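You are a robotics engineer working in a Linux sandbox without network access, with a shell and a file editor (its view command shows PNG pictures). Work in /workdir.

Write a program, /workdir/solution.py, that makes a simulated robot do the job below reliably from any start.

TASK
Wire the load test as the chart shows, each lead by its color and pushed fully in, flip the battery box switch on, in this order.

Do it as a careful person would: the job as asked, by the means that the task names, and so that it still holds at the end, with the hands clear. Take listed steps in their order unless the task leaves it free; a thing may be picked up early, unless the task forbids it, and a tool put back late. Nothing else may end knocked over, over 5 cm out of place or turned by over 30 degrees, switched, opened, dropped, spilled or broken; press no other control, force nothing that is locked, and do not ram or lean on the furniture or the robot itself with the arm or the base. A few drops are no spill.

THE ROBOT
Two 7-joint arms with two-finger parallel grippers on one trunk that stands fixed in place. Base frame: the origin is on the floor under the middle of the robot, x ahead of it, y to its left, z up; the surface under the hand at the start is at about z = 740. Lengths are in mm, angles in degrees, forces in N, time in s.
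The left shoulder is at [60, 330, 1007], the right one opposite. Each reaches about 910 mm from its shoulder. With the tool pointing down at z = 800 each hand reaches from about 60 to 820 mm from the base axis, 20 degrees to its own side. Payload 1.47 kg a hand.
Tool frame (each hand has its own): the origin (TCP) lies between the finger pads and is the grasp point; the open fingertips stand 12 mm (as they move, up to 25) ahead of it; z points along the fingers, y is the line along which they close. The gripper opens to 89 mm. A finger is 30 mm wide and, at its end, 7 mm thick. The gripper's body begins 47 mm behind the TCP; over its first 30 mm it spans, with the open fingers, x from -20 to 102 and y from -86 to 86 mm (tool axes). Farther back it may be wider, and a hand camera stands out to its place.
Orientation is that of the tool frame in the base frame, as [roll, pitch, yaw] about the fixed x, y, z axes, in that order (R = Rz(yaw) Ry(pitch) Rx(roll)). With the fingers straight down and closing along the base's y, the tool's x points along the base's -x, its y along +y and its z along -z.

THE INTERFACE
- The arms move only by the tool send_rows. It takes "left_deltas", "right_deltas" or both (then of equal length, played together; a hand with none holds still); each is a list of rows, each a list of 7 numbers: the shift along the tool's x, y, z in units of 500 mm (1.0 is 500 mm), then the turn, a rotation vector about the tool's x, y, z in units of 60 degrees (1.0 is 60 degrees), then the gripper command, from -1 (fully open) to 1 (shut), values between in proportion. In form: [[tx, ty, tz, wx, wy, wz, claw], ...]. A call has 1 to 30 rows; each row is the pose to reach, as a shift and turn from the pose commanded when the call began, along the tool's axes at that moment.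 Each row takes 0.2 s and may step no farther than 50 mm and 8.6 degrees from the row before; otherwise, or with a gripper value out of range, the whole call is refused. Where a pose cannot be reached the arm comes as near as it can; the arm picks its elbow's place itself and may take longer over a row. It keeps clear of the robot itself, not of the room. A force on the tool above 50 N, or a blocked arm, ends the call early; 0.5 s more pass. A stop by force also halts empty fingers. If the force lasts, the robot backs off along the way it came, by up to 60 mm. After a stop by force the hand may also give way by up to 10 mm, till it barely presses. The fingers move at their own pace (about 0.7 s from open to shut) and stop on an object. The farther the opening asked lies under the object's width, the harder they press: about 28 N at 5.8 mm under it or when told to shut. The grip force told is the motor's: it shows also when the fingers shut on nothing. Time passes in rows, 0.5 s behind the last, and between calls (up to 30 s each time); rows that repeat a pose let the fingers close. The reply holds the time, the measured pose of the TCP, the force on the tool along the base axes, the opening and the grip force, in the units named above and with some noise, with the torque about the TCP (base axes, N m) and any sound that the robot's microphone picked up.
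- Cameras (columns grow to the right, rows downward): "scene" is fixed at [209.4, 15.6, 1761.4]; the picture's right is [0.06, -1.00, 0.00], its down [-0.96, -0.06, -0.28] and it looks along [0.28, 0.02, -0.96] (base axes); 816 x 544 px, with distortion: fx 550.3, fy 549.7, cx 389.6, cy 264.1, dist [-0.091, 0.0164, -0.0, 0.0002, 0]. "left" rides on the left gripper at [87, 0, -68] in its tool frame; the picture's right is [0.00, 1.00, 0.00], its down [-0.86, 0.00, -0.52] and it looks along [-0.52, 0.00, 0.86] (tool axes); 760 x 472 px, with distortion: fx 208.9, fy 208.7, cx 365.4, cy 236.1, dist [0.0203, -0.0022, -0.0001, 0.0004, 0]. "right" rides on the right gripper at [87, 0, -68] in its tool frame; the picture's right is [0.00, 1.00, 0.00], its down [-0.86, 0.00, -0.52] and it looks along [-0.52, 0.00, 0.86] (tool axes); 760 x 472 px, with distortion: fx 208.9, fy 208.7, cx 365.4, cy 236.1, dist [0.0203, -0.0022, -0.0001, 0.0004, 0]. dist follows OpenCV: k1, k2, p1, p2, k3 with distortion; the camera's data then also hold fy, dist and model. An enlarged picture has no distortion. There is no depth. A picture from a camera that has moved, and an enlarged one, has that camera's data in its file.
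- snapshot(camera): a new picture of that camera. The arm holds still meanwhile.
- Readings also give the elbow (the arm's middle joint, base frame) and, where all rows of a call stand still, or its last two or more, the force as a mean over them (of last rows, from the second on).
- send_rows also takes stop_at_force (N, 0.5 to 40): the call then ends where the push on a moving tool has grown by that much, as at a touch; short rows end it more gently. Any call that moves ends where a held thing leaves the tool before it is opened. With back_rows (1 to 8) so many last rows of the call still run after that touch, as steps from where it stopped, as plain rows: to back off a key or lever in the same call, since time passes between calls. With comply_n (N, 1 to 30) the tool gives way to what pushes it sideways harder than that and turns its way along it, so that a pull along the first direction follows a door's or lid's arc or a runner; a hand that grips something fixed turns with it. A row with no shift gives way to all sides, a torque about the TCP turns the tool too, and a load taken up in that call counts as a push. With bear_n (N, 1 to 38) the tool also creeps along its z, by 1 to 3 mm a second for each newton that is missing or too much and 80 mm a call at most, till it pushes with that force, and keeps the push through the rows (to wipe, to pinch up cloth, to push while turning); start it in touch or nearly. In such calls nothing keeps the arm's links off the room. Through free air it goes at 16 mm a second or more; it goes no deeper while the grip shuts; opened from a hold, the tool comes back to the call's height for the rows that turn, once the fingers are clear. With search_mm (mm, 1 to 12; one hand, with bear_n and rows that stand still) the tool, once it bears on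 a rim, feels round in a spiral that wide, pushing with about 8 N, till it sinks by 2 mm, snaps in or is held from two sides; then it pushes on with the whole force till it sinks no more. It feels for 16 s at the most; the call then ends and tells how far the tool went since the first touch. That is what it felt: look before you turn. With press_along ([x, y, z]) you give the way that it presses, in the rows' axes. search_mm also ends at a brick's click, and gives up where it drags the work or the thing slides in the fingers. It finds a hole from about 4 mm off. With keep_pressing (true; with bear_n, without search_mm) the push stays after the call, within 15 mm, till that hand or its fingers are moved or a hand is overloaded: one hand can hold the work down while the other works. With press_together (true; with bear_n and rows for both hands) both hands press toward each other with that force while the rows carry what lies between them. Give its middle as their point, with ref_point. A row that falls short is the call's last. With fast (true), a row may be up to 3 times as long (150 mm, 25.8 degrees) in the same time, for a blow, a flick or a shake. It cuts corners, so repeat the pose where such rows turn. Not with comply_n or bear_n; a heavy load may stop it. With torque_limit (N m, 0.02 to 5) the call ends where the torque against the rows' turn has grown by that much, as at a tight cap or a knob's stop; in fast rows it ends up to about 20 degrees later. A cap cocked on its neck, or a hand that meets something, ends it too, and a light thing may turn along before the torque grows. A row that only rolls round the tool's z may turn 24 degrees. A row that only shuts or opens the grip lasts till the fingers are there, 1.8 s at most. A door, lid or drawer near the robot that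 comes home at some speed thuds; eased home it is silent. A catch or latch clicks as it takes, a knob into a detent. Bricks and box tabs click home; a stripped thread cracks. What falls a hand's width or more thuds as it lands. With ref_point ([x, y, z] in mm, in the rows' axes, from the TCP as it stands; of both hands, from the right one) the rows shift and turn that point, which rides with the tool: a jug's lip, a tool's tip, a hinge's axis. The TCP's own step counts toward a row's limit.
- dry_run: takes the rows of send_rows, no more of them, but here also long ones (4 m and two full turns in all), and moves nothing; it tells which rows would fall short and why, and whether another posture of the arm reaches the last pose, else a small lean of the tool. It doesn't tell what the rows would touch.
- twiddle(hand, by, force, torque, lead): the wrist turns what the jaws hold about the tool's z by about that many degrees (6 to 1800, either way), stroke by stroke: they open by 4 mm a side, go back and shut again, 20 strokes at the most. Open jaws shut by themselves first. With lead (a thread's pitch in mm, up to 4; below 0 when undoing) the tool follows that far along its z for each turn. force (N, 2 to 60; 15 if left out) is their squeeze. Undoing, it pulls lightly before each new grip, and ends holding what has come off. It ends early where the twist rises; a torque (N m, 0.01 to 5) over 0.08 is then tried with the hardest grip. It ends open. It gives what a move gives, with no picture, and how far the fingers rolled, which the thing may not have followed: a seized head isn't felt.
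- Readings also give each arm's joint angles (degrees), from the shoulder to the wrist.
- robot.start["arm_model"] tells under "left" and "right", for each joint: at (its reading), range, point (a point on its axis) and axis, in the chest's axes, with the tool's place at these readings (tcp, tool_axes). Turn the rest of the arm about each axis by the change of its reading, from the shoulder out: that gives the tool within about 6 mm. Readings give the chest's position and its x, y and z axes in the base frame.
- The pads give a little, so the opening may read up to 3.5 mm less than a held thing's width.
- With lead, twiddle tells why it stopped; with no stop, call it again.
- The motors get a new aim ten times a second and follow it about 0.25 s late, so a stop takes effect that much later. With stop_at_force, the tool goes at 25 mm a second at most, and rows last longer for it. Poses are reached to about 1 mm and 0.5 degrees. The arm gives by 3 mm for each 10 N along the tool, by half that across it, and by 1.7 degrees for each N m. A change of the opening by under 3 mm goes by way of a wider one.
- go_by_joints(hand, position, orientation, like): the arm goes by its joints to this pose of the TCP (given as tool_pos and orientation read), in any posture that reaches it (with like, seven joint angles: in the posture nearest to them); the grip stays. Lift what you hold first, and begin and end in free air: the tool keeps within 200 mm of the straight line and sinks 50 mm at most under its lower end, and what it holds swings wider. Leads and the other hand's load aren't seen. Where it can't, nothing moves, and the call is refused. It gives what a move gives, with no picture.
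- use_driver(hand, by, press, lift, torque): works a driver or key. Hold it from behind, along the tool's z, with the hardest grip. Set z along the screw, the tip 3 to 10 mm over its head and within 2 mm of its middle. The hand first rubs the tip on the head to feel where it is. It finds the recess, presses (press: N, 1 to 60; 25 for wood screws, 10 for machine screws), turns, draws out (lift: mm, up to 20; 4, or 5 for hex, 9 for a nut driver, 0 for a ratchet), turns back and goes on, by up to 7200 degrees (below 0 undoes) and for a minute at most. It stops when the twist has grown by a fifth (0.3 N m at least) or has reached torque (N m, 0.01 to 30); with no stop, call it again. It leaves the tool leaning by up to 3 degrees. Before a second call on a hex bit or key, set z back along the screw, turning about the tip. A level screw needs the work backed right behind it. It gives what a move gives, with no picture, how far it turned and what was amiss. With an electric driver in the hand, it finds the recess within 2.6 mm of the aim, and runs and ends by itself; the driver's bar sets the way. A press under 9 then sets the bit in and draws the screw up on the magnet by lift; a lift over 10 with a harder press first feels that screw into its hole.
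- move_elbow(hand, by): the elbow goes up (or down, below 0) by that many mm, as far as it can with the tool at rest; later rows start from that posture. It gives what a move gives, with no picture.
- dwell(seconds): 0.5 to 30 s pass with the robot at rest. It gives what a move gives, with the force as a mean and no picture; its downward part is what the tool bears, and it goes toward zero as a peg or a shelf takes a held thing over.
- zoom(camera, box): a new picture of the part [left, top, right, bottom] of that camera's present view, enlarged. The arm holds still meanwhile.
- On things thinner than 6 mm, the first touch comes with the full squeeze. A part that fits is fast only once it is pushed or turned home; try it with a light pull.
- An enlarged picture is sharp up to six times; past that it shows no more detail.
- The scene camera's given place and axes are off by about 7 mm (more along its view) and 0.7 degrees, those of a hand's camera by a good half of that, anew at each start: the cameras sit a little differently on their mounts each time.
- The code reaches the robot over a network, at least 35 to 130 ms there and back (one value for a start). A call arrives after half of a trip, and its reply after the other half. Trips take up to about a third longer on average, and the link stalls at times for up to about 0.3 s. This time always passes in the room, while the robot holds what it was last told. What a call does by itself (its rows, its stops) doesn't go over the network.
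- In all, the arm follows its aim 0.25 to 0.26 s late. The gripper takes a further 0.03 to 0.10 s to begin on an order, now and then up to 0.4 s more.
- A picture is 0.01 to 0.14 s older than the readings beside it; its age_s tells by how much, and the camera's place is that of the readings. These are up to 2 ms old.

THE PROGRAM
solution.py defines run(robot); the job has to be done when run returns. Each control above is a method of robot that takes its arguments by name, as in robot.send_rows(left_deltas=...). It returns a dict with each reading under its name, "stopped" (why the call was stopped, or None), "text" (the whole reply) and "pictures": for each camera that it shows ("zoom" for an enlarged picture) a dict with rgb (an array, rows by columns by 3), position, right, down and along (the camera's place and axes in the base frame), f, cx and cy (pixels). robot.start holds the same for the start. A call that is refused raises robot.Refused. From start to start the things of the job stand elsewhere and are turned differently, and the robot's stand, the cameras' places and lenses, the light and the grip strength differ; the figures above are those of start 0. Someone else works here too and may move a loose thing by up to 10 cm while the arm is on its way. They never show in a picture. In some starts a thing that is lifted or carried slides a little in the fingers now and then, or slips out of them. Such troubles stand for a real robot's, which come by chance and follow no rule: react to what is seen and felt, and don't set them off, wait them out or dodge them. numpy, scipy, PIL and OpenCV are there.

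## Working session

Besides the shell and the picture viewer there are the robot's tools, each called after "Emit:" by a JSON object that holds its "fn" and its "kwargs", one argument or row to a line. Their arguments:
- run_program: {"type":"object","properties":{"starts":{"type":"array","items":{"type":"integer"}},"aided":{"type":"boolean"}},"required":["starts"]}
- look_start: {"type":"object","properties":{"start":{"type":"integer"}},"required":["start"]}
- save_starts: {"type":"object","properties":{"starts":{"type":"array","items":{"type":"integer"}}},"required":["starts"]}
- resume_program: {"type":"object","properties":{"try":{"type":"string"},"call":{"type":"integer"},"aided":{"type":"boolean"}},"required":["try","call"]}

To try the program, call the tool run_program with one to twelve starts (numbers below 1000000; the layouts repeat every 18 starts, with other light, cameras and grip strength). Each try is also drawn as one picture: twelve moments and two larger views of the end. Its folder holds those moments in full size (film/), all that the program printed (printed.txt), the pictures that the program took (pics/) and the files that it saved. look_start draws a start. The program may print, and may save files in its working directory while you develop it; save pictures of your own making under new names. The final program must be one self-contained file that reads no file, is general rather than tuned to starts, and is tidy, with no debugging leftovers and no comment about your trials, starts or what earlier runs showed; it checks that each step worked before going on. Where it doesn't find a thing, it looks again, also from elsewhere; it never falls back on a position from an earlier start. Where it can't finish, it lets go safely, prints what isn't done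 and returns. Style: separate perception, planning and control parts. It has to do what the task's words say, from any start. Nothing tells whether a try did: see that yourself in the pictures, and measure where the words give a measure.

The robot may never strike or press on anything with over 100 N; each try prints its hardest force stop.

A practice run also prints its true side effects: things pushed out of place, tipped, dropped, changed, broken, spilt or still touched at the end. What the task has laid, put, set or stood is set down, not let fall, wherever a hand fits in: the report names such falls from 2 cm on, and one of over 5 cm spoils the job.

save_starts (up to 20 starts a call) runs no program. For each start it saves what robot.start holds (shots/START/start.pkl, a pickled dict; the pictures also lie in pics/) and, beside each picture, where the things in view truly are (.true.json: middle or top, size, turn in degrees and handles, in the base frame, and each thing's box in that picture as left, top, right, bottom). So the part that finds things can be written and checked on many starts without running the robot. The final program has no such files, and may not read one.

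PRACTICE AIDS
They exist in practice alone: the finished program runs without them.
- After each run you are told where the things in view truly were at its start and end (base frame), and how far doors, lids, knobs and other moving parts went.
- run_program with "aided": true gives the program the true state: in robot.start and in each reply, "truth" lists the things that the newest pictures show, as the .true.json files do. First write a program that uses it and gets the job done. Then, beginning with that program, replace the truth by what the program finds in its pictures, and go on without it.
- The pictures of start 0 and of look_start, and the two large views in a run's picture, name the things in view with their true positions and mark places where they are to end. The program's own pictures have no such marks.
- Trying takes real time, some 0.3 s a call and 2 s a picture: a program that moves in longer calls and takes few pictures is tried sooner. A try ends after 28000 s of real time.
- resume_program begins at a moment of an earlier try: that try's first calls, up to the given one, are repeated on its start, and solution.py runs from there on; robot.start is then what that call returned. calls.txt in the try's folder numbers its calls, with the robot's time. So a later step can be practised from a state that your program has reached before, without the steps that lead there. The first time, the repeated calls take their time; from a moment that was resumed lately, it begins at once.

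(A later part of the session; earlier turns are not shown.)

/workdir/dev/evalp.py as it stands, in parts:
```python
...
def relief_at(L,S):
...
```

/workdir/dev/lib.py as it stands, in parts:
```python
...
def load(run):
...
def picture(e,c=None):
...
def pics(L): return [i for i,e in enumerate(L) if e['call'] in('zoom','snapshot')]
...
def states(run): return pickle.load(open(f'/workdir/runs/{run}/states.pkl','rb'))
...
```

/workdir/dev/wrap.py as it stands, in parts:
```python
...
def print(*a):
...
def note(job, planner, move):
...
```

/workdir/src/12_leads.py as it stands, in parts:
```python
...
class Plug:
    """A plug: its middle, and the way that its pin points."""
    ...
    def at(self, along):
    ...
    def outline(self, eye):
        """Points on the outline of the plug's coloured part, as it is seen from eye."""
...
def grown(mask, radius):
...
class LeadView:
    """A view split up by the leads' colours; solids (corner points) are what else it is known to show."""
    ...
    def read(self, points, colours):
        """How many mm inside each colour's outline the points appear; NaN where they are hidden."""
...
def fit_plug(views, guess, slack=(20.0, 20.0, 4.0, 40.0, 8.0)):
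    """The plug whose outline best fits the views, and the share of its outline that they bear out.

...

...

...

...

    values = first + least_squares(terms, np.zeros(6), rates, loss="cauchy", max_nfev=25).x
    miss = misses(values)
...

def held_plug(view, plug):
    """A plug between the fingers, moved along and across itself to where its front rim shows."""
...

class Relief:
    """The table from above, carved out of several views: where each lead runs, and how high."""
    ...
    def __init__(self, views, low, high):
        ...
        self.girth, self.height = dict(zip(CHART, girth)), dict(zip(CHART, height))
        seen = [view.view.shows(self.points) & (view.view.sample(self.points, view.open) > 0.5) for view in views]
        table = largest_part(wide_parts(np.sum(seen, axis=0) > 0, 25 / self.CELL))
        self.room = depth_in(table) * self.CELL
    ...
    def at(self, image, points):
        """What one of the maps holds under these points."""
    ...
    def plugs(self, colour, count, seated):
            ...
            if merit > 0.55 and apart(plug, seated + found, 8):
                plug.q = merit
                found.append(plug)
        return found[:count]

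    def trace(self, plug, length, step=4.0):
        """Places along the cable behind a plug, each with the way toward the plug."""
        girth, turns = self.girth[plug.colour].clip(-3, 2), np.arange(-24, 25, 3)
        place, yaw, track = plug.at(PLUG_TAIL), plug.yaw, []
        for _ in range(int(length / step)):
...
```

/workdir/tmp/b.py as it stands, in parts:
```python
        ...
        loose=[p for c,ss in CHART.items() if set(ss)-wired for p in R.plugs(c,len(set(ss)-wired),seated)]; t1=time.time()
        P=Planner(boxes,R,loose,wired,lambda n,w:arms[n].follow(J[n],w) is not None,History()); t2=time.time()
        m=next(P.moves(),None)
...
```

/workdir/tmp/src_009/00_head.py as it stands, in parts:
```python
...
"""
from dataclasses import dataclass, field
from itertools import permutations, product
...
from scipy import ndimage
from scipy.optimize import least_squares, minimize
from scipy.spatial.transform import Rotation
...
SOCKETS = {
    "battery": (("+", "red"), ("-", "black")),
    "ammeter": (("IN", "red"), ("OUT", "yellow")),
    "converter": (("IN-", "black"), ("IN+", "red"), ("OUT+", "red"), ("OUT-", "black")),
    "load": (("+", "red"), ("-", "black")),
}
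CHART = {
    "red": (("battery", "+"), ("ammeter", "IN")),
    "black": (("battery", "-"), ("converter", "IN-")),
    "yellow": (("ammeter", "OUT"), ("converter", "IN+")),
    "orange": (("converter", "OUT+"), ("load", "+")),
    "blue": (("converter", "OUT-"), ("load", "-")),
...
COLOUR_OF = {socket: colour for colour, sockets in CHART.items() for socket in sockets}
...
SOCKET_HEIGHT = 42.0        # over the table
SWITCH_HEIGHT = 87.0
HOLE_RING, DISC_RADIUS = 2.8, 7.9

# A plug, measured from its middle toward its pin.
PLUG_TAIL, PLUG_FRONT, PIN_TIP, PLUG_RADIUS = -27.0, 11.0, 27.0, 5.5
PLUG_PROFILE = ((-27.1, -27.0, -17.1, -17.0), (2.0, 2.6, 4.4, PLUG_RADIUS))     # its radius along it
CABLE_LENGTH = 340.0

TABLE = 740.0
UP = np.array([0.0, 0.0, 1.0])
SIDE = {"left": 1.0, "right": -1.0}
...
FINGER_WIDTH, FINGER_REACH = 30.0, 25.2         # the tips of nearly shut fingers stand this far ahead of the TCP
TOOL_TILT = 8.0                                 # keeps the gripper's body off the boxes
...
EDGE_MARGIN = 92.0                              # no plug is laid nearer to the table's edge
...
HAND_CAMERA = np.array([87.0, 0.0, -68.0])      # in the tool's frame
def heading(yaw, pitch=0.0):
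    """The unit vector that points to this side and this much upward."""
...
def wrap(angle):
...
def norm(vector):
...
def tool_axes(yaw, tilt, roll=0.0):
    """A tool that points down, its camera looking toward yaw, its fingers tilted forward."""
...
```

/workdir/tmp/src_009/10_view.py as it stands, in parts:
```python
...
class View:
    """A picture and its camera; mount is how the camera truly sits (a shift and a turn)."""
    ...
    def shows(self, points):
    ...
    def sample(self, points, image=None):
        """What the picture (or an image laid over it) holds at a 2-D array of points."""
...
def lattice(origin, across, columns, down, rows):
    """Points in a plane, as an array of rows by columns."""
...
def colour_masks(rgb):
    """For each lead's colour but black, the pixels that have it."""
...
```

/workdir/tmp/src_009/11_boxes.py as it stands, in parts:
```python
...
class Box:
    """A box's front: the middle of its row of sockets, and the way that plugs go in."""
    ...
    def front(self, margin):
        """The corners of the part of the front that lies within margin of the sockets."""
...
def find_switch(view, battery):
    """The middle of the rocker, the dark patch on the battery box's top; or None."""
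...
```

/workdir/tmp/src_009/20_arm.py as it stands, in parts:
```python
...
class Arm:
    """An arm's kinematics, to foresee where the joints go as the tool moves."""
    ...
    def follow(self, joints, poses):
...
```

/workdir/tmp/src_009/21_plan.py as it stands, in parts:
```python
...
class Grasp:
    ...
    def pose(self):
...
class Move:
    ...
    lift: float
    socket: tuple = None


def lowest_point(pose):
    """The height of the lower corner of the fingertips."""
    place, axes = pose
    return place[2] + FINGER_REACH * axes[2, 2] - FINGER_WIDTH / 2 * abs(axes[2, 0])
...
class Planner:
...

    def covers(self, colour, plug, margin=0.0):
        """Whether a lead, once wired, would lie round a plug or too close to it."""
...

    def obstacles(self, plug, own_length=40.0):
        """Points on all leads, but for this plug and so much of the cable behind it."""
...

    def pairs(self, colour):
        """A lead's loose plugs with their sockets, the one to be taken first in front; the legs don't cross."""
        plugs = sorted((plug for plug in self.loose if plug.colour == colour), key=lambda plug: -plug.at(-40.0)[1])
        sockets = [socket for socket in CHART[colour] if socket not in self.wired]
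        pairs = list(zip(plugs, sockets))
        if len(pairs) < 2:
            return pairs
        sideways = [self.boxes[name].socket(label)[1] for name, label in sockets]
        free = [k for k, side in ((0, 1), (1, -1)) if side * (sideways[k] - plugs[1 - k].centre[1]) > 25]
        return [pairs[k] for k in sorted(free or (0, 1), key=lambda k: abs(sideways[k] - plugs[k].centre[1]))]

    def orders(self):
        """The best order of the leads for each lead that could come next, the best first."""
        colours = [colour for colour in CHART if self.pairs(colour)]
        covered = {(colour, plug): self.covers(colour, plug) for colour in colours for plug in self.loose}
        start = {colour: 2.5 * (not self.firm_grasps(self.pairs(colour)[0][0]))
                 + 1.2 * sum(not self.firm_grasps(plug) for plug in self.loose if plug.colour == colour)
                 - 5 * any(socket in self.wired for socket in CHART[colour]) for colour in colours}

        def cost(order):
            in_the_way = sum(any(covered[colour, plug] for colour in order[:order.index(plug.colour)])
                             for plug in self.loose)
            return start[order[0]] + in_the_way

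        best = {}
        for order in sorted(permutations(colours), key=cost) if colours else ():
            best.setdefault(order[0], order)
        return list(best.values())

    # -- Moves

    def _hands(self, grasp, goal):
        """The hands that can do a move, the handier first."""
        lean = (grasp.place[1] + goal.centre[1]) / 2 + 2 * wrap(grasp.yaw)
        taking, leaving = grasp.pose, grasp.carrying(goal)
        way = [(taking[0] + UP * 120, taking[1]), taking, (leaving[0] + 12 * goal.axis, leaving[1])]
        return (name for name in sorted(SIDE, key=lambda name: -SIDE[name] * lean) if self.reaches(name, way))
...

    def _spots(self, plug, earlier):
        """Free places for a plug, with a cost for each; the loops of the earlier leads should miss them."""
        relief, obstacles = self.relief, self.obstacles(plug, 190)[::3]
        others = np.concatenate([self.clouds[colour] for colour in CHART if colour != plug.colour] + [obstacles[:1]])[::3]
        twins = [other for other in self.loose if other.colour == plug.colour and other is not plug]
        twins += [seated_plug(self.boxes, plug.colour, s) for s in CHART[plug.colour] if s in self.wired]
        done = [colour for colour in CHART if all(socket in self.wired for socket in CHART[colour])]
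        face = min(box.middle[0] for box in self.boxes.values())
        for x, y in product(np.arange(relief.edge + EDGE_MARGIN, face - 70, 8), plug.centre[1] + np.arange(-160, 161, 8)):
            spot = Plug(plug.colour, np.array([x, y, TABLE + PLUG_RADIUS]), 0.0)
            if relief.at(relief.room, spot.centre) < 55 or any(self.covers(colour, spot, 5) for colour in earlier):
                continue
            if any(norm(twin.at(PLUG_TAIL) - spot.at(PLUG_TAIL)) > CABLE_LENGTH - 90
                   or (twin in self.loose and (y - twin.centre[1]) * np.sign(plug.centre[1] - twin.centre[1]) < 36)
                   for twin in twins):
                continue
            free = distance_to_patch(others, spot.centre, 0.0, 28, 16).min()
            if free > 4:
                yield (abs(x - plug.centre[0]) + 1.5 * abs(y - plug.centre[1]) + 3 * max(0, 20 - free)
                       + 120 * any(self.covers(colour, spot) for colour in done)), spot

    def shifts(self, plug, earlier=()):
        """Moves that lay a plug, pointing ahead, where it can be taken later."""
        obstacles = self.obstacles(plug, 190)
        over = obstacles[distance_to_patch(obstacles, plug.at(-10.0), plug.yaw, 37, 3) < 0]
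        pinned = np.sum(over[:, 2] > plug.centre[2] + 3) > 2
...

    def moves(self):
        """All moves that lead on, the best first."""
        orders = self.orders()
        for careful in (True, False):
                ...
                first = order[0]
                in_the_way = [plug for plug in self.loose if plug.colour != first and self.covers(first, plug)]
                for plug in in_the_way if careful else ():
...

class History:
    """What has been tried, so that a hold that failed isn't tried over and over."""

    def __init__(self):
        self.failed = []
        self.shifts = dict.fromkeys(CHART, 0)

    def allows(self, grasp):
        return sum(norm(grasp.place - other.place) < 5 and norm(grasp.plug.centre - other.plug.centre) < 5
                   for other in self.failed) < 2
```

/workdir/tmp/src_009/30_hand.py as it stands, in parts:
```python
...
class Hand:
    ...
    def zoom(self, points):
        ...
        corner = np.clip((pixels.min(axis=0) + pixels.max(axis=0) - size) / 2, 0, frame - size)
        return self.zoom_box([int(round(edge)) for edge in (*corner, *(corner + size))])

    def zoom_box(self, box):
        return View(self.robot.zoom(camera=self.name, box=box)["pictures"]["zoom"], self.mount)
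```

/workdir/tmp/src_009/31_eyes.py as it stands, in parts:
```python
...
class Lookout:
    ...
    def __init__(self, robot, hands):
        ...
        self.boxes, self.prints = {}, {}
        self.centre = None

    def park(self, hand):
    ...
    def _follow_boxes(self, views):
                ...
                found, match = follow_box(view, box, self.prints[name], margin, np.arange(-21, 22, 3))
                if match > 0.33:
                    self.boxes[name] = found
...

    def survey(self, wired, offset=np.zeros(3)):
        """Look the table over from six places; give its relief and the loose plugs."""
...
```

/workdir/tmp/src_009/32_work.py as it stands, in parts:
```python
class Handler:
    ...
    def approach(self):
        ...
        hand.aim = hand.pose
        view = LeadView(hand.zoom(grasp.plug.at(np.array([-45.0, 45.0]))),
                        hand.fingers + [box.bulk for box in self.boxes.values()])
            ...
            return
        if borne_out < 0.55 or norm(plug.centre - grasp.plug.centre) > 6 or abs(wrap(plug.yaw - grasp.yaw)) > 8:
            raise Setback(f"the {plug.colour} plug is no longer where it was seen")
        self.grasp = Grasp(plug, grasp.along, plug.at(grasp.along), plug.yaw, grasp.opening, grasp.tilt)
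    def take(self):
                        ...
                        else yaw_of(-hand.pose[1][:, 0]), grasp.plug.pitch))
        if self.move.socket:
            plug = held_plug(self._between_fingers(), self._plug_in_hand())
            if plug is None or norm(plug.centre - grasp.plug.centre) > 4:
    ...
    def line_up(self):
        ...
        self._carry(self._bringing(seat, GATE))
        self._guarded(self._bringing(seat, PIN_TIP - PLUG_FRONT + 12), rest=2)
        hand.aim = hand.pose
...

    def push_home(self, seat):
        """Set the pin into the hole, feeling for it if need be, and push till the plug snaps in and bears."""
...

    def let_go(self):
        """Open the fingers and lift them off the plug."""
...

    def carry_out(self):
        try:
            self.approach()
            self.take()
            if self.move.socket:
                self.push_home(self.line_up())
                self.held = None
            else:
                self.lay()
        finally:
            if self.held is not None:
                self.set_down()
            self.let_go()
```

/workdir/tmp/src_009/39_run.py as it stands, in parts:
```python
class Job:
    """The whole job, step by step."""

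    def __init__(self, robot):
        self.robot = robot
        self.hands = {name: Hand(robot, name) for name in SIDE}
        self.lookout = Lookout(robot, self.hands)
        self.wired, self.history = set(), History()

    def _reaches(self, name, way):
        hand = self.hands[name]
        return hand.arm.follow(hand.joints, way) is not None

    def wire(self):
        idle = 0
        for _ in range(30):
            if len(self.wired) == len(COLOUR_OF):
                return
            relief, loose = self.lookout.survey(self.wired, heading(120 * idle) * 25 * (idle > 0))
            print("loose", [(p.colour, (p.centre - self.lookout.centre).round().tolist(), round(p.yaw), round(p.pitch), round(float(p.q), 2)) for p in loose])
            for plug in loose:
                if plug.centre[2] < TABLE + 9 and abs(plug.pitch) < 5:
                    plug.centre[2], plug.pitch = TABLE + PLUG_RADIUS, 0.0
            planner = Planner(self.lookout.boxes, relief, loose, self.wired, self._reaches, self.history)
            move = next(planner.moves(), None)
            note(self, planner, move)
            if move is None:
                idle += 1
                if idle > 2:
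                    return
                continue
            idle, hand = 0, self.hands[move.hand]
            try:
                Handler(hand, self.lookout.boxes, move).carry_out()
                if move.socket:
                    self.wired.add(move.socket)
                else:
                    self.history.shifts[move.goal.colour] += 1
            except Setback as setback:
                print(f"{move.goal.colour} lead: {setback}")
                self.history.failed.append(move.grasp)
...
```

View /workdir/tmp/m.png

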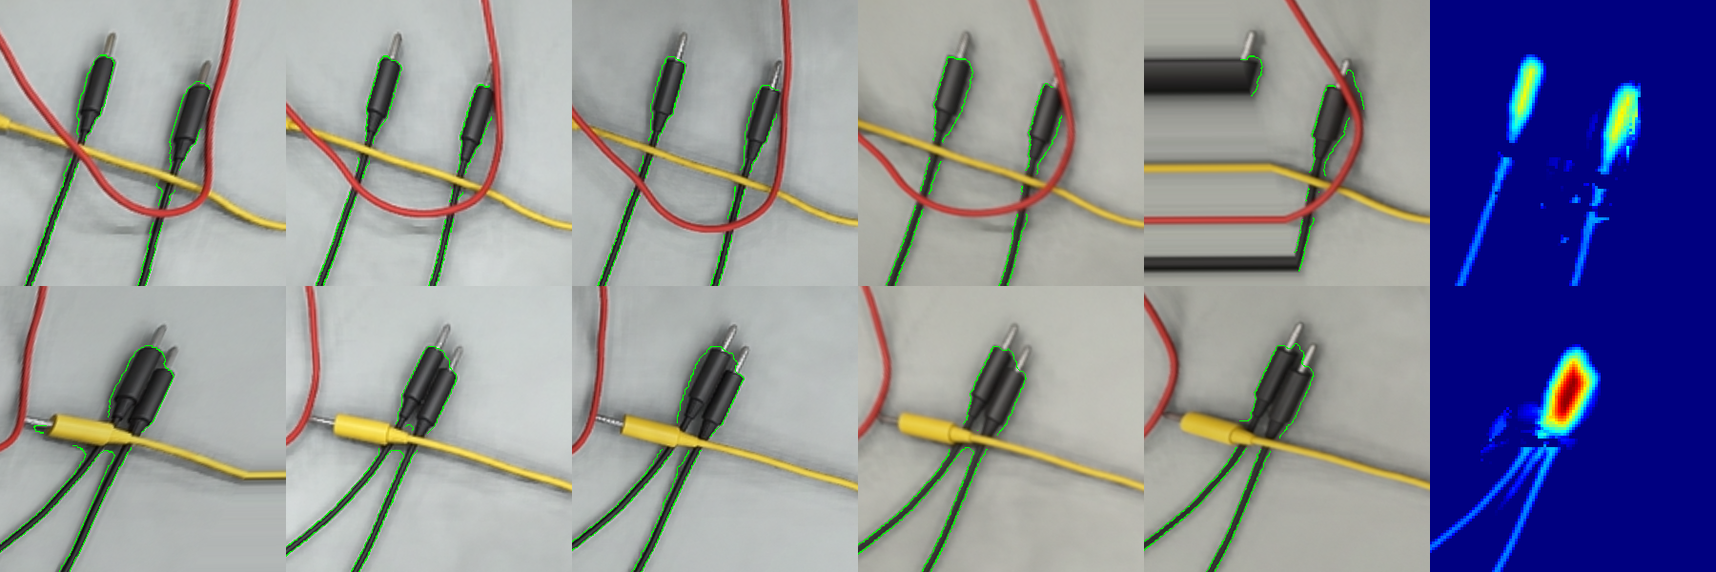

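```bash
cd /workdir && python - <<'E'
import json,glob
print([ (lambda t:(round(t['handles'][0][1]-t['centre'][1]),t['centre'][2],t['now']))(t) for f in sorted(glob.glob('shots/*/pics/*scene.true.json')) for t in (lambda j: j if isinstance(j,list) else j.get('things',[]))(json.load(open(f))) if 'switch' in t['name']])
def edit(path,*pairs):
    s=open(path).read()
    for a,b in pairs:
        if isinstance(a,tuple):
            i=s.index(a[0]); j=s.index(a[1],i+1) if a[1] else len(s); s=s[:i]+b+s[j:]
        else:
            assert s.count(a)==1,(path,a,s.count(a)); s=s.replace(a,b)
    open(path,'w').write(s)
import inspect
open('dev/edit.py','w').write('''def edit(path,*pairs):
    path='/workdir/'+path; s=open(path).read()
    for a,b in pairs:
        if isinstance(a,tuple):
            i=s.index(a[0]); j=s.index(a[1],i+1) if a[1] else len(s); s=s[:i]+b+s[j:]
        else:
            assert s.count(a)==1,(path,a,s.count(a)); s=s.replace(a,b)
    open(path,'w').write(s)
''')
edit('src/00_head.py',('import dataclass, field','import dataclass'),('least_squares, minimize','least_squares'),
('SWITCH_HEIGHT = 87.0\n','SWITCH_HEIGHT = 87.0\nROCKER_ARM, ROCKER_DOWN = 11.0, 88.4            # where its right end, ON, is pressed, and how high that then lies\n'),
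('CABLE_LENGTH = 340.0\n','PIN_LENGTH = PIN_TIP - PLUG_FRONT\nCABLE_LENGTH = 340.0\n'))
edit('src/12_leads.py',
(('def held_plug','class Relief'),'''def slid_onto_edges(view, plug, edges, outwards, along, across):
    """The plug, slid along and across itself to where its colour ends at these edge points; or None."""
    rgb = np.float32(view.rgb)
    image = -np.log(rgb.max(axis=-1) + 15) if plug.colour == "black" else np.float32(colour_masks(rgb)[plug.colour])
    image = cv2.GaussianBlur(image, (0, 0), 1.5)
    shifts = lattice(np.zeros(3), heading(plug.yaw + 90), np.arange(-across, across + 0.1, 0.15),
                     plug.axis, np.arange(*along, 0.2))
    match = sum(weight * view.sample(edge + step * outward + shifts, image) for edge, outward in zip(edges, outwards)
                for step, weight in ((-2.0, 0.3), (-0.3, 0.7), (0.3, -0.7), (1.0, -0.3))) / len(edges)
    if match.max() < 0.25:
        return None
    return Plug(plug.colour, plug.centre + shifts.reshape(-1, 3)[match.argmax()], plug.yaw, plug.pitch)


def held_plug(view, plug):
    """Where a plug sits between the fingers, by its front rim; or None."""
    rim = plug.outline(view.place)[-8:]
    return slid_onto_edges(view, plug, rim, (rim - plug.at(PLUG_FRONT)) / PLUG_RADIUS, (-14, 14), 3)


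def plug_in_socket(view, seat):
    """The plug that sticks in a socket, fully or not, by its shoulders and flanks as seen from above; or None."""
    side = np.cross(seat.axis, view.place - seat.centre)
    sides = np.outer((-1, 1), side / norm(side))
    flanks = [(seat.at(along) + way * np.interp(along, *PLUG_PROFILE), way)
              for along in (-29.0, -25.0, -19.0, -15.5, 0.0) for way in sides]
    shoulders = [(seat.at(-17.0) + way * 4.9, -seat.axis) for way in sides]
    return slid_onto_edges(view, seat, *zip(*flanks, *shoulders), (-PIN_LENGTH - 2, 5), 5)


'''),
('''        girth, turns = self.girth[plug.colour].clip(-3, 2), np.arange(-24, 25, 3)
''','''        girth, turns = self.girth[plug.colour].clip(-3.0 * ~self.crossed, 2), np.arange(-24, 25, 3)
'''),
('''        seen = [view.view.shows(self.points)''','''        self.crossed = grown(girth.max(axis=0) > 0.2, 2.0)      # here one lead may hide another
        seen = [view.view.shows(self.points)'''),
('np.sum(seen, axis=0) > 0','np.any(seen, axis=0)'))

edit('src/21_plan.py',
('''    socket: tuple = None
''','''    socket: tuple = None

    @property
    def begins_in_hole(self):
        return self.socket is not None and norm(self.grasp.plug.centre - self.goal.centre) < PIN_LENGTH + 4
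'''),
(('    def covers(self','    def obstacles'),'''    def clearance(self, colour, plug):
        """By how much a lead, once wired, would leave a plug free; below 0 it lies round it or too close."""
        return min(-cv2.pointPolygonTest(self.loops[colour], tuple(plug.at(along)[:2]), True) - gap
                   for along, gap in ((-20.0, 19), (0.0, 19), (PIN_TIP, 0)))

    def sweeps(self, colour, plug):
        """Whether a lead would pass over a plug on the way to its sockets."""
        hull = cv2.convexHull(np.float32(np.concatenate([self.loops[colour], self.clouds[colour][:, :2]])))
        return cv2.pointPolygonTest(hull, tuple(plug.centre[:2]), False) > 0

'''),
(('    def pairs(self','    # -- Moves'),'''    def pairs(self, colour):
        """The loose plugs of a lead that may go in next, each with its socket, the best first.

        A plug should neither pass over its twin nor drag it along, nor should the legs end up crossed."""
        plugs = sorted((plug for plug in self.loose if plug.colour == colour), key=lambda plug: -plug.at(-40.0)[1])
        seats = {socket: seated_plug(self.boxes, colour, socket) for socket in CHART[colour] if socket not in self.wired}
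        rated = []
        for (rank, plug), (place, socket) in product(enumerate(plugs), enumerate(seats)):
            cost = norm(seats[socket].centre - plug.centre) / 1000
            for twin in plugs[:rank] + plugs[rank + 1:]:
                passes = (1 - 2 * rank) * (seats[socket].centre[1] - twin.centre[1]) < 25
                drag = norm(seats[socket].at(PLUG_TAIL) - twin.at(PLUG_TAIL)) - (CABLE_LENGTH - 65)
                cost += 20 * passes + 1.5 * (rank != place) + max(drag, 0) / 12
            rated.append((cost, plug, socket))
        rated.sort(key=lambda choice: choice[0])
        return [(plug, socket) for cost, plug, socket in rated if cost < rated[0][0] + 3]

    def orders(self):
        """The best order of the leads for each lead that could come next, the best first."""
        colours = [colour for colour in CHART if self.pairs(colour)]
        harm = {(colour, plug): 1.0 if self.clearance(colour, plug) < 0 else 0.6 * self.sweeps(colour, plug)
                for colour in colours for plug in self.loose}
        start = {colour: 2.5 * (not self.firm_grasps(self.pairs(colour)[0][0]))
                 + 1.2 * sum(not self.firm_grasps(plug) for plug in self.loose if plug.colour == colour)
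                 - 5 * any(socket in self.wired for socket in CHART[colour]) for colour in colours}

        def cost(order):
            harms = [[harm[colour, plug] for colour in order[:order.index(plug.colour)]] for plug in self.loose]
            return start[order[0]] + sum(0.7 * max(each, default=0) + 0.3 * sum(each) for each in harms)

        best = {}
        for order in sorted(permutations(colours), key=cost) if colours else ():
            best.setdefault(order[0], order)
        return list(best.values())

'''),
(('    def _spots(self','    def shifts'),'''    def _spots(self, plug, earlier):
        """Free places for a plug, with a cost for each; the loops of the earlier leads should miss them.

        A plug springs back a little when it is let go, so a wide berth is worth a longer way."""
        relief, obstacles = self.relief, self.obstacles(plug, 190)[::3]
        twins = [other for other in self.loose if other.colour == plug.colour and other is not plug]
        ends = twins + [seated_plug(self.boxes, plug.colour, s) for s in CHART[plug.colour] if s in self.wired]
        done = [colour for colour in CHART if all(socket in self.wired for socket in CHART[colour])]
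        face = min(box.middle[0] for box in self.boxes.values())
        yaw = float(np.clip(plug.yaw, -30, 30))
        ahead, aside = heading(yaw), heading(yaw + 90)
        for x, y in product(np.arange(relief.edge + EDGE_MARGIN, face - 70, 8), plug.centre[1] + np.arange(-160, 161, 8)):
            spot = Plug(plug.colour, np.array([x, y, TABLE + PLUG_RADIUS]), yaw)
            berth = min([self.clearance(colour, spot) for colour in earlier], default=99)
            if (berth < 4 or relief.at(relief.room, spot.centre) < 55
                    or any(norm(end.at(PLUG_TAIL) - spot.at(PLUG_TAIL)) > CABLE_LENGTH - 90 for end in ends)
                    or any((spot.centre - twin.centre) @ aside * np.sign((plug.centre - twin.centre) @ aside) < 36
                           for twin in twins)):
                continue
            free, way = distance_to_patch(obstacles, spot.centre, yaw, 28, 16).min(), spot.centre - plug.centre
            if free > 4:
                yield (abs(way @ ahead) + 1.5 * abs(way @ aside) + 3 * max(0, 20 - free) + 4 * max(0, 22 - berth)
                       + 120 * any(self.clearance(colour, spot) < 0 for colour in done)), spot

'''),
('"""Moves that lay a plug, pointing ahead, where it can be taken later."""','"""Moves that lay a plug where it can be taken later."""'),
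('plug.colour != first and self.covers(first, plug)]','plug.colour != first and self.clearance(first, plug) < 0]'),
('''    def moves(self):
        """All moves that lead on, the best first."""
''','''    def pushes(self, plug, socket):
        """Moves that push a plug home whose pin is in its hole."""
        goal, grasp = seated_plug(self.boxes, plug.colour, socket), Grasp(plug, -9.0, plug.at(-9.0), plug.yaw, 18.0, TOOL_TILT)
        return (Move(hand, grasp, goal, SOCKET_HEIGHT, socket) for hand in self._hands(grasp, goal))

    def moves(self, half_in):
        """All moves that lead on, the best first; half_in tells which sockets have a plug that isn't home."""
        for socket, plug in half_in.items():
            yield from self.pushes(plug, socket)
'''))

edit('src/30_hand.py',
('''    def zoom_box(self, box):
        return View(self.robot.zoom(camera=self.name, box=box)["pictures"]["zoom"], self.mount)
''','''    def zoom_past_fingers(self):
        """An enlarged picture of the part of the view that the fingers leave free."""
        first = self._first[1]
        half = 1.08 * first.focal[0]
        return self.zoom_box((first.centre[0] - half, 0, first.centre[0] + half, 2 * half * len(first.rgb) / len(first.rgb[0])))

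    def zoom_box(self, box):
        reply = self.robot.zoom(camera=self.name, box=[int(round(edge)) for edge in box])
        return View(reply["pictures"]["zoom"], self.mount)
'''),
('self.zoom_box([int(round(edge)) for edge in (*corner, *(corner + size))])','self.zoom_box((*corner, *(corner + size)))'))

edit('src/31_eyes.py',
('if match > 0.33:','if match > 0.28 + margin / 1000:'),
(('    def survey(self',None),'''    def survey(self, taken, offset):
        """Look the table over from six places; give its relief and the plugs that are in none of the taken sockets."""
        shots = []
        for name, hand in self.hands.items():
            for back, out, tilt in ((265, 300, 6), (265, 70, 6), (120, 170, -15)):
                axes = tool_axes(0, tilt)
                eye = self.centre + [-back, out * SIDE[name], 330] + offset
                hand.go((eye - axes @ HAND_CAMERA, axes), stride=45, rest=2)
                shots.append((hand.zoom_past_fingers(), hand.fingers))
            self.park(hand)
        self._follow_boxes([view for view, _ in shots if view.place[0] < self.centre[0] - 190])
        solids = [box.bulk for box in self.boxes.values()]
        relief = Relief([LeadView(view, solids + fingers) for view, fingers in shots],
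                        self.centre + [-380, -430, 0], self.centre + [40, 460, 0])
        seated = [seated_plug(self.boxes, COLOUR_OF[socket], socket) for socket in taken]
        return relief, [plug for colour, sockets in CHART.items() if set(sockets) - taken
                        for plug in relief.plugs(colour, len(set(sockets) - taken), seated)]

    def inspect(self, expected):
        """Look down on the sockets, once more where an expected plug doesn't show; give the plug in each."""
        found = {}
        for hand, names in zip(self.hands.values(), (list(SOCKETS)[:2], list(SOCKETS)[2:])):
            for name, tilt in product(names, (-15, -5)):
                box, sockets = self.boxes[name], [(name, label) for label, _ in SOCKETS[name]]
                if tilt == -15 or any(socket in expected and socket not in found for socket in sockets):
                    hand.settle(viewing_pose(box.middle - box.inward * 20, box.yaw, tilt, 270, 20), stride=45)
                    view = hand.zoom(np.concatenate([box.front(25), box.front(25) - box.inward * 60]))
                    plugs = {socket: plug_in_socket(view, seated_plug(self.boxes, COLOUR_OF[socket], socket))
                             for socket in sockets}
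                    found.update({socket: plug for socket, plug in plugs.items() if plug})
            self.park(hand)
        return found

    def find_rocker(self, hand):
        """The middle of the battery box's switch."""
        battery = self.boxes["battery"]
        top = battery.middle + battery.inward * 25 + UP * (SWITCH_HEIGHT - SOCKET_HEIGHT)
        for tilt, distance in ((-10, 200), (0, 240), (-15, 280)):
            hand.settle(viewing_pose(top, battery.yaw, tilt, distance, 15), opening=0)
            rocker = find_switch(hand.zoom(top + np.array([[-35, -50, 0], [35, 50, 0]])), battery)
            if rocker is not None:
                return rocker
        raise Setback("the switch was not found")


'''))

edit('src/32_work.py',
(('        view = LeadView(hand.zoom(grasp.plug','        if borne_out < 0.55'),'''        view = LeadView(hand.zoom(grasp.place + np.outer((-40, 50), heading(grasp.yaw))),
                        hand.fingers + [box.bulk for box in self.boxes.values()])
        if grasp.on_cable or self.move.begins_in_hole:
            stretch = grasp.place + np.outer(np.arange(-14, 6), heading(grasp.yaw))
            print("   close", np.nanmean(view.read(stretch[None], [grasp.plug.colour])))
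            if np.mean(view.read(stretch[None], [grasp.plug.colour]) > -1.5) < 0.4:
                raise Setback("it is no longer where it was seen")
            return
        plug, borne_out = fit_plug([view], grasp.plug, (10, 10, 0.3, 20, 1))
        print("   close", plug.centre - grasp.plug.centre, round(wrap(plug.yaw - grasp.plug.yaw), 1), round(borne_out, 2))
'''),
('borne_out < 0.55 or','borne_out < 0.5 or'),
('Setback(f"the {plug.colour} plug is no longer where it was seen")','Setback("the plug is no longer where it was seen")'),
('''        if self.move.socket:
            plug = held_plug(''','''        if self.move.socket and not self.move.begins_in_hole:
            plug = held_plug('''),
('PIN_TIP - PLUG_FRONT + 12','PIN_LENGTH + 12'),
(('    def push_home','    def let_go'),'''    def _short_of(self, seat):
        return (seat.centre - self._plug_in_hand().centre) @ seat.axis

    def _push_on(self, seat):
        return -self.hand.force @ seat.axis

    def enter(self, seat):
        """Set the pin into the hole, feeling for it if need be."""
        hand = self.hand
        hand.go(self._bringing(seat, PIN_LENGTH + 3), stride=3)
        hand.go(hand.shifted(seat.axis * 7.5), stride=2, rest=2)
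        print("   a", round(self._short_of(seat), 1), hand.force)
        if self._short_of(seat) > PIN_LENGTH - 2.2 and self._push_on(seat) > 4:
            hand.move(rest=1, bear_n=10, search_mm=5, press_along=(hand.aim[1].T @ seat.axis).tolist())
            print("   s", round(self._short_of(seat), 1), hand.force, hand.reading["stopped"])
            if self._short_of(seat) > PIN_LENGTH - 2.2:
                raise Setback("the pin didn't find its hole")

    def push_home(self, seat):
        """Let the hole guide the pin in, then push till the plug has snapped in and bears on the front."""
        hand = self.hand
        hand.go(hand.shifted(seat.axis * max(self._short_of(seat) - 4, 0.5)), stride=2, rest=1, comply_n=3)
        hand.aim = hand.pose
        step = max(self._short_of(seat), 0) + 3.5
        for _ in range(8):
            hand.go(hand.shifted(seat.axis * step), stride=4, rest=2)
            print("   b", round(self._short_of(seat), 1), hand.force, hand.heard, hand.gap)
            if self._push_on(seat) > (13 if hand.has_heard("snap") else 26):
                break
            step = 2.0
        if not (hand.has_heard("snap") or self.move.begins_in_hole and self._short_of(seat) < 1.5):
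            raise Setback("the plug didn't snap in")

'''),
(('    def carry_out',None),'''    def carry_out(self):
        self.hand.heard.clear()
        self.approach()
        try:
            self.take()
            if self.move.socket is None:
                self.lay()
                return
            seat = self.move.goal
            if not self.move.begins_in_hole:
                seat = self.line_up()
                self.enter(seat)
            self.push_home(seat)
            self.held = None
        finally:
            if self.held is not None and self.hand.gap > 1.0:
                self.set_down()
            self.let_go()


def press_rocker(hand, rocker, battery):
    """Press the rocker's ON end with the shut fingertips, then feel whether it has stayed down."""
    tip, axes = rocker - battery.leftward * ROCKER_ARM + UP * FINGER_REACH, tool_axes(battery.yaw, 0)
    hand.settle((tip + UP * 60, axes), (tip + UP * 16, axes), opening=0)
    for force in (6.0, 1.5):
        hand.move((tip - UP * 3, axes), stride=1, stop_at_force=force)
        height = lowest_point(hand.pose) - TABLE
        print("   press", round(height, 1), hand.force, hand.heard)
        hand.settle((tip + UP * 16, axes))
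    if abs(height - ROCKER_DOWN) > 1.8:
        raise Setback("the switch didn't stay down")


'''))
open('src/39_run.py','w').write('''class Job:
    """The whole job, step by step."""

    ROUNDS = 48

    def __init__(self, robot):
        self.robot = robot
        self.hands = {name: Hand(robot, name) for name in SIDE}
        self.lookout = Lookout(robot, self.hands)
        self.history = History()
        self.wired = set()          # the sockets whose plugs are home
        self.inspected = True       # whether nothing has been moved since the sockets were looked at
        self.switched_on = False

    def _reaches(self, name, way):
        hand = self.hands[name]
        return hand.arm.follow(hand.joints, way) is not None

    def _attempt(self, title, step, *arguments):
        """Do a step and tell whether it worked; if not, say why and take the hands out of the way."""
        try:
            step(*arguments)
            return True
        except (Setback, self.robot.Refused) as trouble:
            print(f"{title}: {trouble}")
            self._clear_hands()
            return False

    def _clear_hands(self):
        for hand in self.hands.values():
            try:
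                self.lookout.park(hand)
            except (Setback, self.robot.Refused) as trouble:
                print(f"clearing the hands: {trouble}")

    def _inspect(self):
        """Strike off the plugs that are no longer home; give those that stick in their holes."""
        plugs, boxes = self.lookout.inspect(self.wired), self.lookout.boxes
        out = {socket: (seated_plug(boxes, plug.colour, socket).centre - plug.centre) @ plug.axis
               for socket, plug in plugs.items()}
        print("inspect", {k: round(float(v), 1) for k, v in out.items()})
        self.wired = {socket for socket in self.wired if out.get(socket, PIN_LENGTH) < 3.2}
        self.inspected = True
        return {socket: plug for socket, plug in plugs.items() if socket not in self.wired}

    def _next_move(self, in_doubt):
        """Look, from other places too while a plug is missing or nothing can be done, and choose a move."""
        half_in = {}
        for look in range(3):
            if (look == 0) if in_doubt else (look == 1 and self.wired):
                half_in = self._inspect()
            taken = self.wired | set(half_in)
            relief, loose = self.lookout.survey(taken, heading(180 * look + 50 * self.history.rounds) * 30 * (look > 0))
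            print("loose", [(p.colour, (p.centre - self.lookout.centre).round().tolist(), round(p.yaw), round(p.pitch), round(float(p.q), 2)) for p in loose])
            planner = Planner(self.lookout.boxes, relief, loose, taken, self._reaches, self.history)
            move = next(planner.moves(half_in), None) if look or len(loose) + len(taken) == len(COLOUR_OF) else None
            note(self, planner, move)
            if move:
                return move
        self.history.blanks += 1
        raise Setback("no plug was found that can be taken")

    def _advance(self, in_doubt):
        move = self._next_move(in_doubt)
        hand = self.hands[move.hand]
        self.inspected = False
        self.history.begin(move)
        Handler(hand, self.lookout.boxes, move).carry_out()
        self.history.finish(move)
        if move.socket:
            self.wired.add(move.socket)
        self.lookout.park(hand)
        if hand.has_heard("pop"):
            raise Setback("a plug was heard coming out")

    def _confirm(self):
        self.lookout.survey(self.wired, np.zeros(3))
        self._inspect()
        if self.wired != set(COLOUR_OF):
            raise Setback("not every plug is home")

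    def _wire(self):
        smooth = True
        while self.history.rounds < self.ROUNDS and self.history.blanks < 3:
            self.history.rounds += 1
            if self.wired != set(COLOUR_OF):
                smooth = self._attempt("wiring", self._advance, not smooth)
            elif self._attempt("checking", self._confirm):
                return True
            else:
                smooth = False
        return False

    def _switch_on(self):
        hand = self.hands["left"]
        press_rocker(hand, self.lookout.find_rocker(hand), self.lookout.boxes["battery"])
        self.switched_on = True

    def do(self):
        if any(self._attempt("finding the boxes", self.lookout.find_boxes) for _ in range(2)) and self._wire():
            any(self._attempt("switching on", self._switch_on) for _ in range(3))
        self._clear_hands()

    def report(self):
        for name, label in sorted(set(COLOUR_OF) - self.wired):
            print(f"Not done: the {COLOUR_OF[name, label]} plug is not in {name} {label}.")
        print("Done: all ten plugs are in, and the switch is on." if self.switched_on else "Not done: the switch is not on.")


def run(robot):
    job = Job(robot)
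    job.do()
    job.report()
''')
edit('src/39_run.py',('''        self.inspected = True       # whether nothing has been moved since the sockets were looked at
''',''),('        self.inspected = True\n',''),('        self.inspected = False\n',''))
edit('src/21_plan.py',(('class History',None),'''class History:
    """What has been tried, so that a hold that failed isn't tried over and over."""

    def __init__(self):
        self.failed = []
        self.shifts = dict.fromkeys(CHART, 0)
        self.rounds = self.blanks = 0

    def begin(self, move):
        self.failed.append(move.grasp)

    def finish(self, move):
        self.failed.remove(move.grasp)
        self.shifts[move.goal.colour] += move.socket is None

    def allows(self, grasp):
        return sum(norm(grasp.place - other.place) < 5 and norm(grasp.plug.centre - other.plug.centre) < 5
                   for other in self.failed) < 2


'''))
edit('src/12_leads.py',('''                plug.q = merit
''','''                plug.q = merit
                if plug.centre[2] < TABLE + 9 and abs(plug.pitch) < 5:
                    plug.centre[2], plug.pitch = TABLE + PLUG_RADIUS, 0.0
'''))
edit('src/31_eyes.py',('        self.centre = None\n','        self.centre = np.mean([hand.pose[0] for hand in hands.values()], axis=0) * [1, 0, 0] + [150, 0, TABLE]\n'))
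E
cat > tmp/a.py <<'E'
exec(open('dev/lib.py').read())
L=load('009_start18'); S=states('009_start18')
P=pics(L)[-7:]
boxes={n:Box(n,*b) for n,b in S[-1]['boxes'].items()}
for i,(n,b) in zip(P,boxes.items()):
    v=View(picture(L[i]),S[-1]['mounts'][L[i]['kw']['camera']])
    for (lab,_) in SOCKETS[n]:
        for off in (0,-9):
            s=seated_plug(boxes,COLOUR_OF[n,lab],(n,lab),off); p=plug_in_socket(v,s); print(n,lab,p and p.centre-s.centre,end=' | ')
        print()
E
python tmp/a.py; python dev/evalp.py 009_start18 0,6,13,14,16,21
```

```text
[(-8, 827.0, -12.0), (-8, 827.0, -12.0), (-8, 827.0, -12.0), (-8, 827.0, -12.0), (-8, 827.0, -12.0), (-8, 827.0, -12.0), (-8, 827.0, -12.0), (-8, 827.0, -12.0), (-8, 827.0, -12.0), (-8, 827.0, -12.0), (-8, 827.0, -12.0), (-8, 827.0, -12.0), (-8, 827.0, -12.0), (-8, 827.0, -12.0), (-8, 827.0, -12.0), (-8, 827.0, -12.0), (-8, 827.0, -12.0), (-8, 827.0, -12.0), (-8, 827.0, -12.0), (-8, 827.0, -12.0), (-8, 827.0, -12.0), (-8, 827.0, -12.0), (-8, 827.0, -12.0), (-8, 827.0, -12.0), (-8, 827.0, -12.0), (-8, 827.0, -12.0), (-8, 827.0, -12.0), (-8, 827.0, -12.0)]
battery + [ 0.8 -0.1  0. ] | battery + [-8.19  0.45  0.  ] | 
battery - None | battery - None | 
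ammeter IN [ 0.6  -0.19  0.  ] | ammeter IN [-8.4  -0.28  0.  ] | 
ammeter OUT [ 0.6  -0.19  0.  ] | ammeter OUT [-8.4  -0.28  0.  ] | 
converter IN- None | converter IN- None | 
converter IN+ [2.  1.6 0. ] | converter IN+ [-7.    1.59  0.  ] | 
converter OUT+ [1.  1.3 0. ] | converter OUT+ [-8.    1.29  0.  ] | 
converter OUT- [1.4  1.45 0.  ] | converter OUT- [-7.6   1.44  0.  ] | 
load + [-0.6   0.26  0.  ] | load + [-9.59  0.42  0.  ] | 
load - [0.   0.25 0.  ] | load - [-8.99  0.41  0.  ] | 
0 red0.92 red0.89 bla0.96 bla0.87 yel0.91 yel0.90 ora0.92 ora0.88 blu0.88 blu0.87   2.2+2.5s
6 bla0.96 bla0.88 yel0.95 yel0.95 ora0.84 ora0.84 blu0.83 blu0.81   2.3+2.4s
13 bla0.87 bla0.86 yel0.99   2.1+1.8s
14 bla0.64 yel0.89 MISS {'black'} 1.9+2.5s
16 bla0.68!2/4 bla0.62   2.0+2.4s
21 bla0.66 bla0.63!1/6   2.0+2.2s
```

```bash
cd /workdir && python - <<'E'
exec(open('dev/edit.py').read())
edit('src/31_eyes.py',
('''    def survey(self, taken, offset):
        """Look the table over from six places; give its relief and the plugs that are in none of the taken sockets."""''',
'''    def survey(self, offset=np.zeros(3)):
        """Look the table over from six places, see where the boxes stand now, and give the relief."""'''),
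(('        relief = Relief([LeadView','    def inspect'),'''        return Relief([LeadView(view, solids + fingers) for view, fingers in shots],
                      self.centre + [-380, -430, 0], self.centre + [40, 460, 0])

'''))
edit('src/12_leads.py',('''    def trace(self, plug''','''    def loose_plugs(self, seated):
        return [plug for colour in CHART
                for plug in self.plugs(colour, 2 - sum(other.colour == colour for other in seated), seated)]

    def trace(self, plug'''))
edit('src/39_run.py',
(('            if (look == 0) if in_doubt','            print("loose"'),'''            relief = self.lookout.survey(heading(180 * look + 50 * self.history.rounds) * 30 * (look > 0))
            if look == (0 if in_doubt else 1) and self.history.rounds > 1:
                half_in = self._inspect()
            boxes, taken = self.lookout.boxes, self.wired | set(half_in)
            loose = relief.loose_plugs([seated_plug(boxes, COLOUR_OF[socket], socket) for socket in taken])
'''),('Planner(self.lookout.boxes,','Planner(boxes,'),('self.lookout.survey(self.wired, np.zeros(3))','self.lookout.survey()'))
E
cat > dev/replan.py <<'E'
# the planner's choice at the states of a run: replan.py run states
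__name__,_main='x',__name__=='__main__'
exec(open('/workdir/dev/evalp.py').read())
def planner_at(L,S):
    I,boxes,R=relief_at(L,S); st=L[0]['reply']
    arms={n:Arm(st['arm_model'][n],st['chest position'],st['chest axes']) for n in SIDE}
    loose=R.loose_plugs([seated_plug(boxes,COLOUR_OF[s],s) for s in S['wired']])
    return Planner(boxes,R,loose,S['wired'],lambda n,way:arms[n].follow(S['joints'][n],way) is not None,History())
def say(m): return m and (m.hand,m.goal.colour,m.socket,(m.grasp.plug.centre[:2]).round().tolist(),float(m.grasp.along),m.grasp.opening,(m.goal.centre-m.grasp.plug.centre).round().tolist(),float(m.lift))
if _main:
    run=sys.argv[1]; L=load(run); SS=states(run)
    for k in map(int,sys.argv[2].split(',')):
        t=time.time(); P=planner_at(L,SS[k]); t1=time.time()
        print(k,P.orders()[:1],say(next(P.moves({}),None)),f'{t1-t:.1f}+{time.time()-t1:.1f}')
E
python dev/replan.py 009_start18 0,4,6,9,13,14,16
```

```text
0 [('black', 'red', 'yellow', 'orange', 'blue')] ('left', 'red', None, [518.0, 45.0], -8.0, 18.0, [-100.0, 48.0, 0.0], 18.0) 3.7+0.1
4 [('black', 'red', 'yellow', 'orange', 'blue')] ('left', 'red', None, [518.0, 45.0], -8.0, 18.0, [-99.0, 48.0, 0.0], 18.0) 3.7+0.1
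6 [('orange', 'black', 'yellow', 'blue')] ('right', 'blue', None, [470.0, -104.0], -8.0, 18.0, [-59.0, 24.0, 0.0], 18.0) 3.4+0.1
9 [('orange', 'black', 'yellow', 'blue')] ('right', 'orange', ('load', '+'), [558.0, -227.0], -8.0, 18.0, [42.0, 29.0, 36.0], 42.0) 3.5+0.0
13 [('yellow', 'black')] ('right', 'yellow', None, [493.0, 241.0], -155.0, 11.0, [-106.0, -144.0, 0.0], 8.0) 2.5+0.0
14 [('yellow', 'black')] ('left', 'black', None, [468.0, 43.0], -67.0, 11.0, [-82.0, 16.0, 0.0], 8.0) 4.1+0.1
16 [('black',)] ('left', 'black', None, [471.0, 42.0], -59.0, 11.0, [-93.0, 8.0, -0.0], 8.0) 4.1+0.1
```

```bash
cd /workdir && cat > dev/check.py <<'E'
import ast,builtins,re,glob
s=''.join(open(f).read() for f in sorted(glob.glob('/workdir/src/*.py')))
t=ast.parse(s); st=set(dir(builtins)); 
for n in ast.walk(t):
    if isinstance(n,ast.Name) and not isinstance(n.ctx,ast.Load): st.add(n.id)
    if isinstance(n,(ast.FunctionDef,ast.ClassDef)): st.add(n.name)
    if isinstance(n,ast.arg): st.add(n.arg)
    if isinstance(n,ast.alias): st.add(n.asname or n.name)
print('undefined',{n.id for n in ast.walk(t) if isinstance(n,ast.Name)}-st)
print('used once',[w for w in st-set(dir(builtins)) if len(re.findall(r'\b'+w+r'\b',s))==1])
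defs={n.name for n in ast.walk(t) if isinstance(n,ast.FunctionDef)}|{n.attr for n in ast.walk(t) if isinstance(n,ast.Attribute) and isinstance(n.ctx,ast.Store)}|{n.target.id for n in ast.walk(t) if isinstance(n,ast.AnnAssign)}|st
print('attrs',{n.attr for n in ast.walk(t) if isinstance(n,ast.Attribute) and not(isinstance(n.value,ast.Name) and n.value.id in('np','cv2','ndimage','Rotation'))}-defs)
print('long lines',[i+1 for i,l in enumerate(s.split('\n')) if len(l)>120], len(s.split('\n')))
E
python dev/check.py; cat src/*.py dev/wrap.py > solution.py
```

```text
undefined {'note', 'trouble'}
used once ['run', 'rays']
attrs {'as_rotvec', 'lstsq', 'go_by_joints', 'add', 'append', 'outer', 'clip', 'startswith', 'as_matrix', 'fromkeys', 'reshape', 'update', 'as_euler', 'Refused', 'argmax', 'remove', 'send_rows', 'fun', 'get', 'astype', 'sort', 'setdefault', 'split', 'tolist', 'T', 'ravel', 'items', 'solve', 'mean'}
long lines [325, 583, 759, 821, 883, 924, 1011, 1077, 1257, 1306, 1448, 1500] 1507
```

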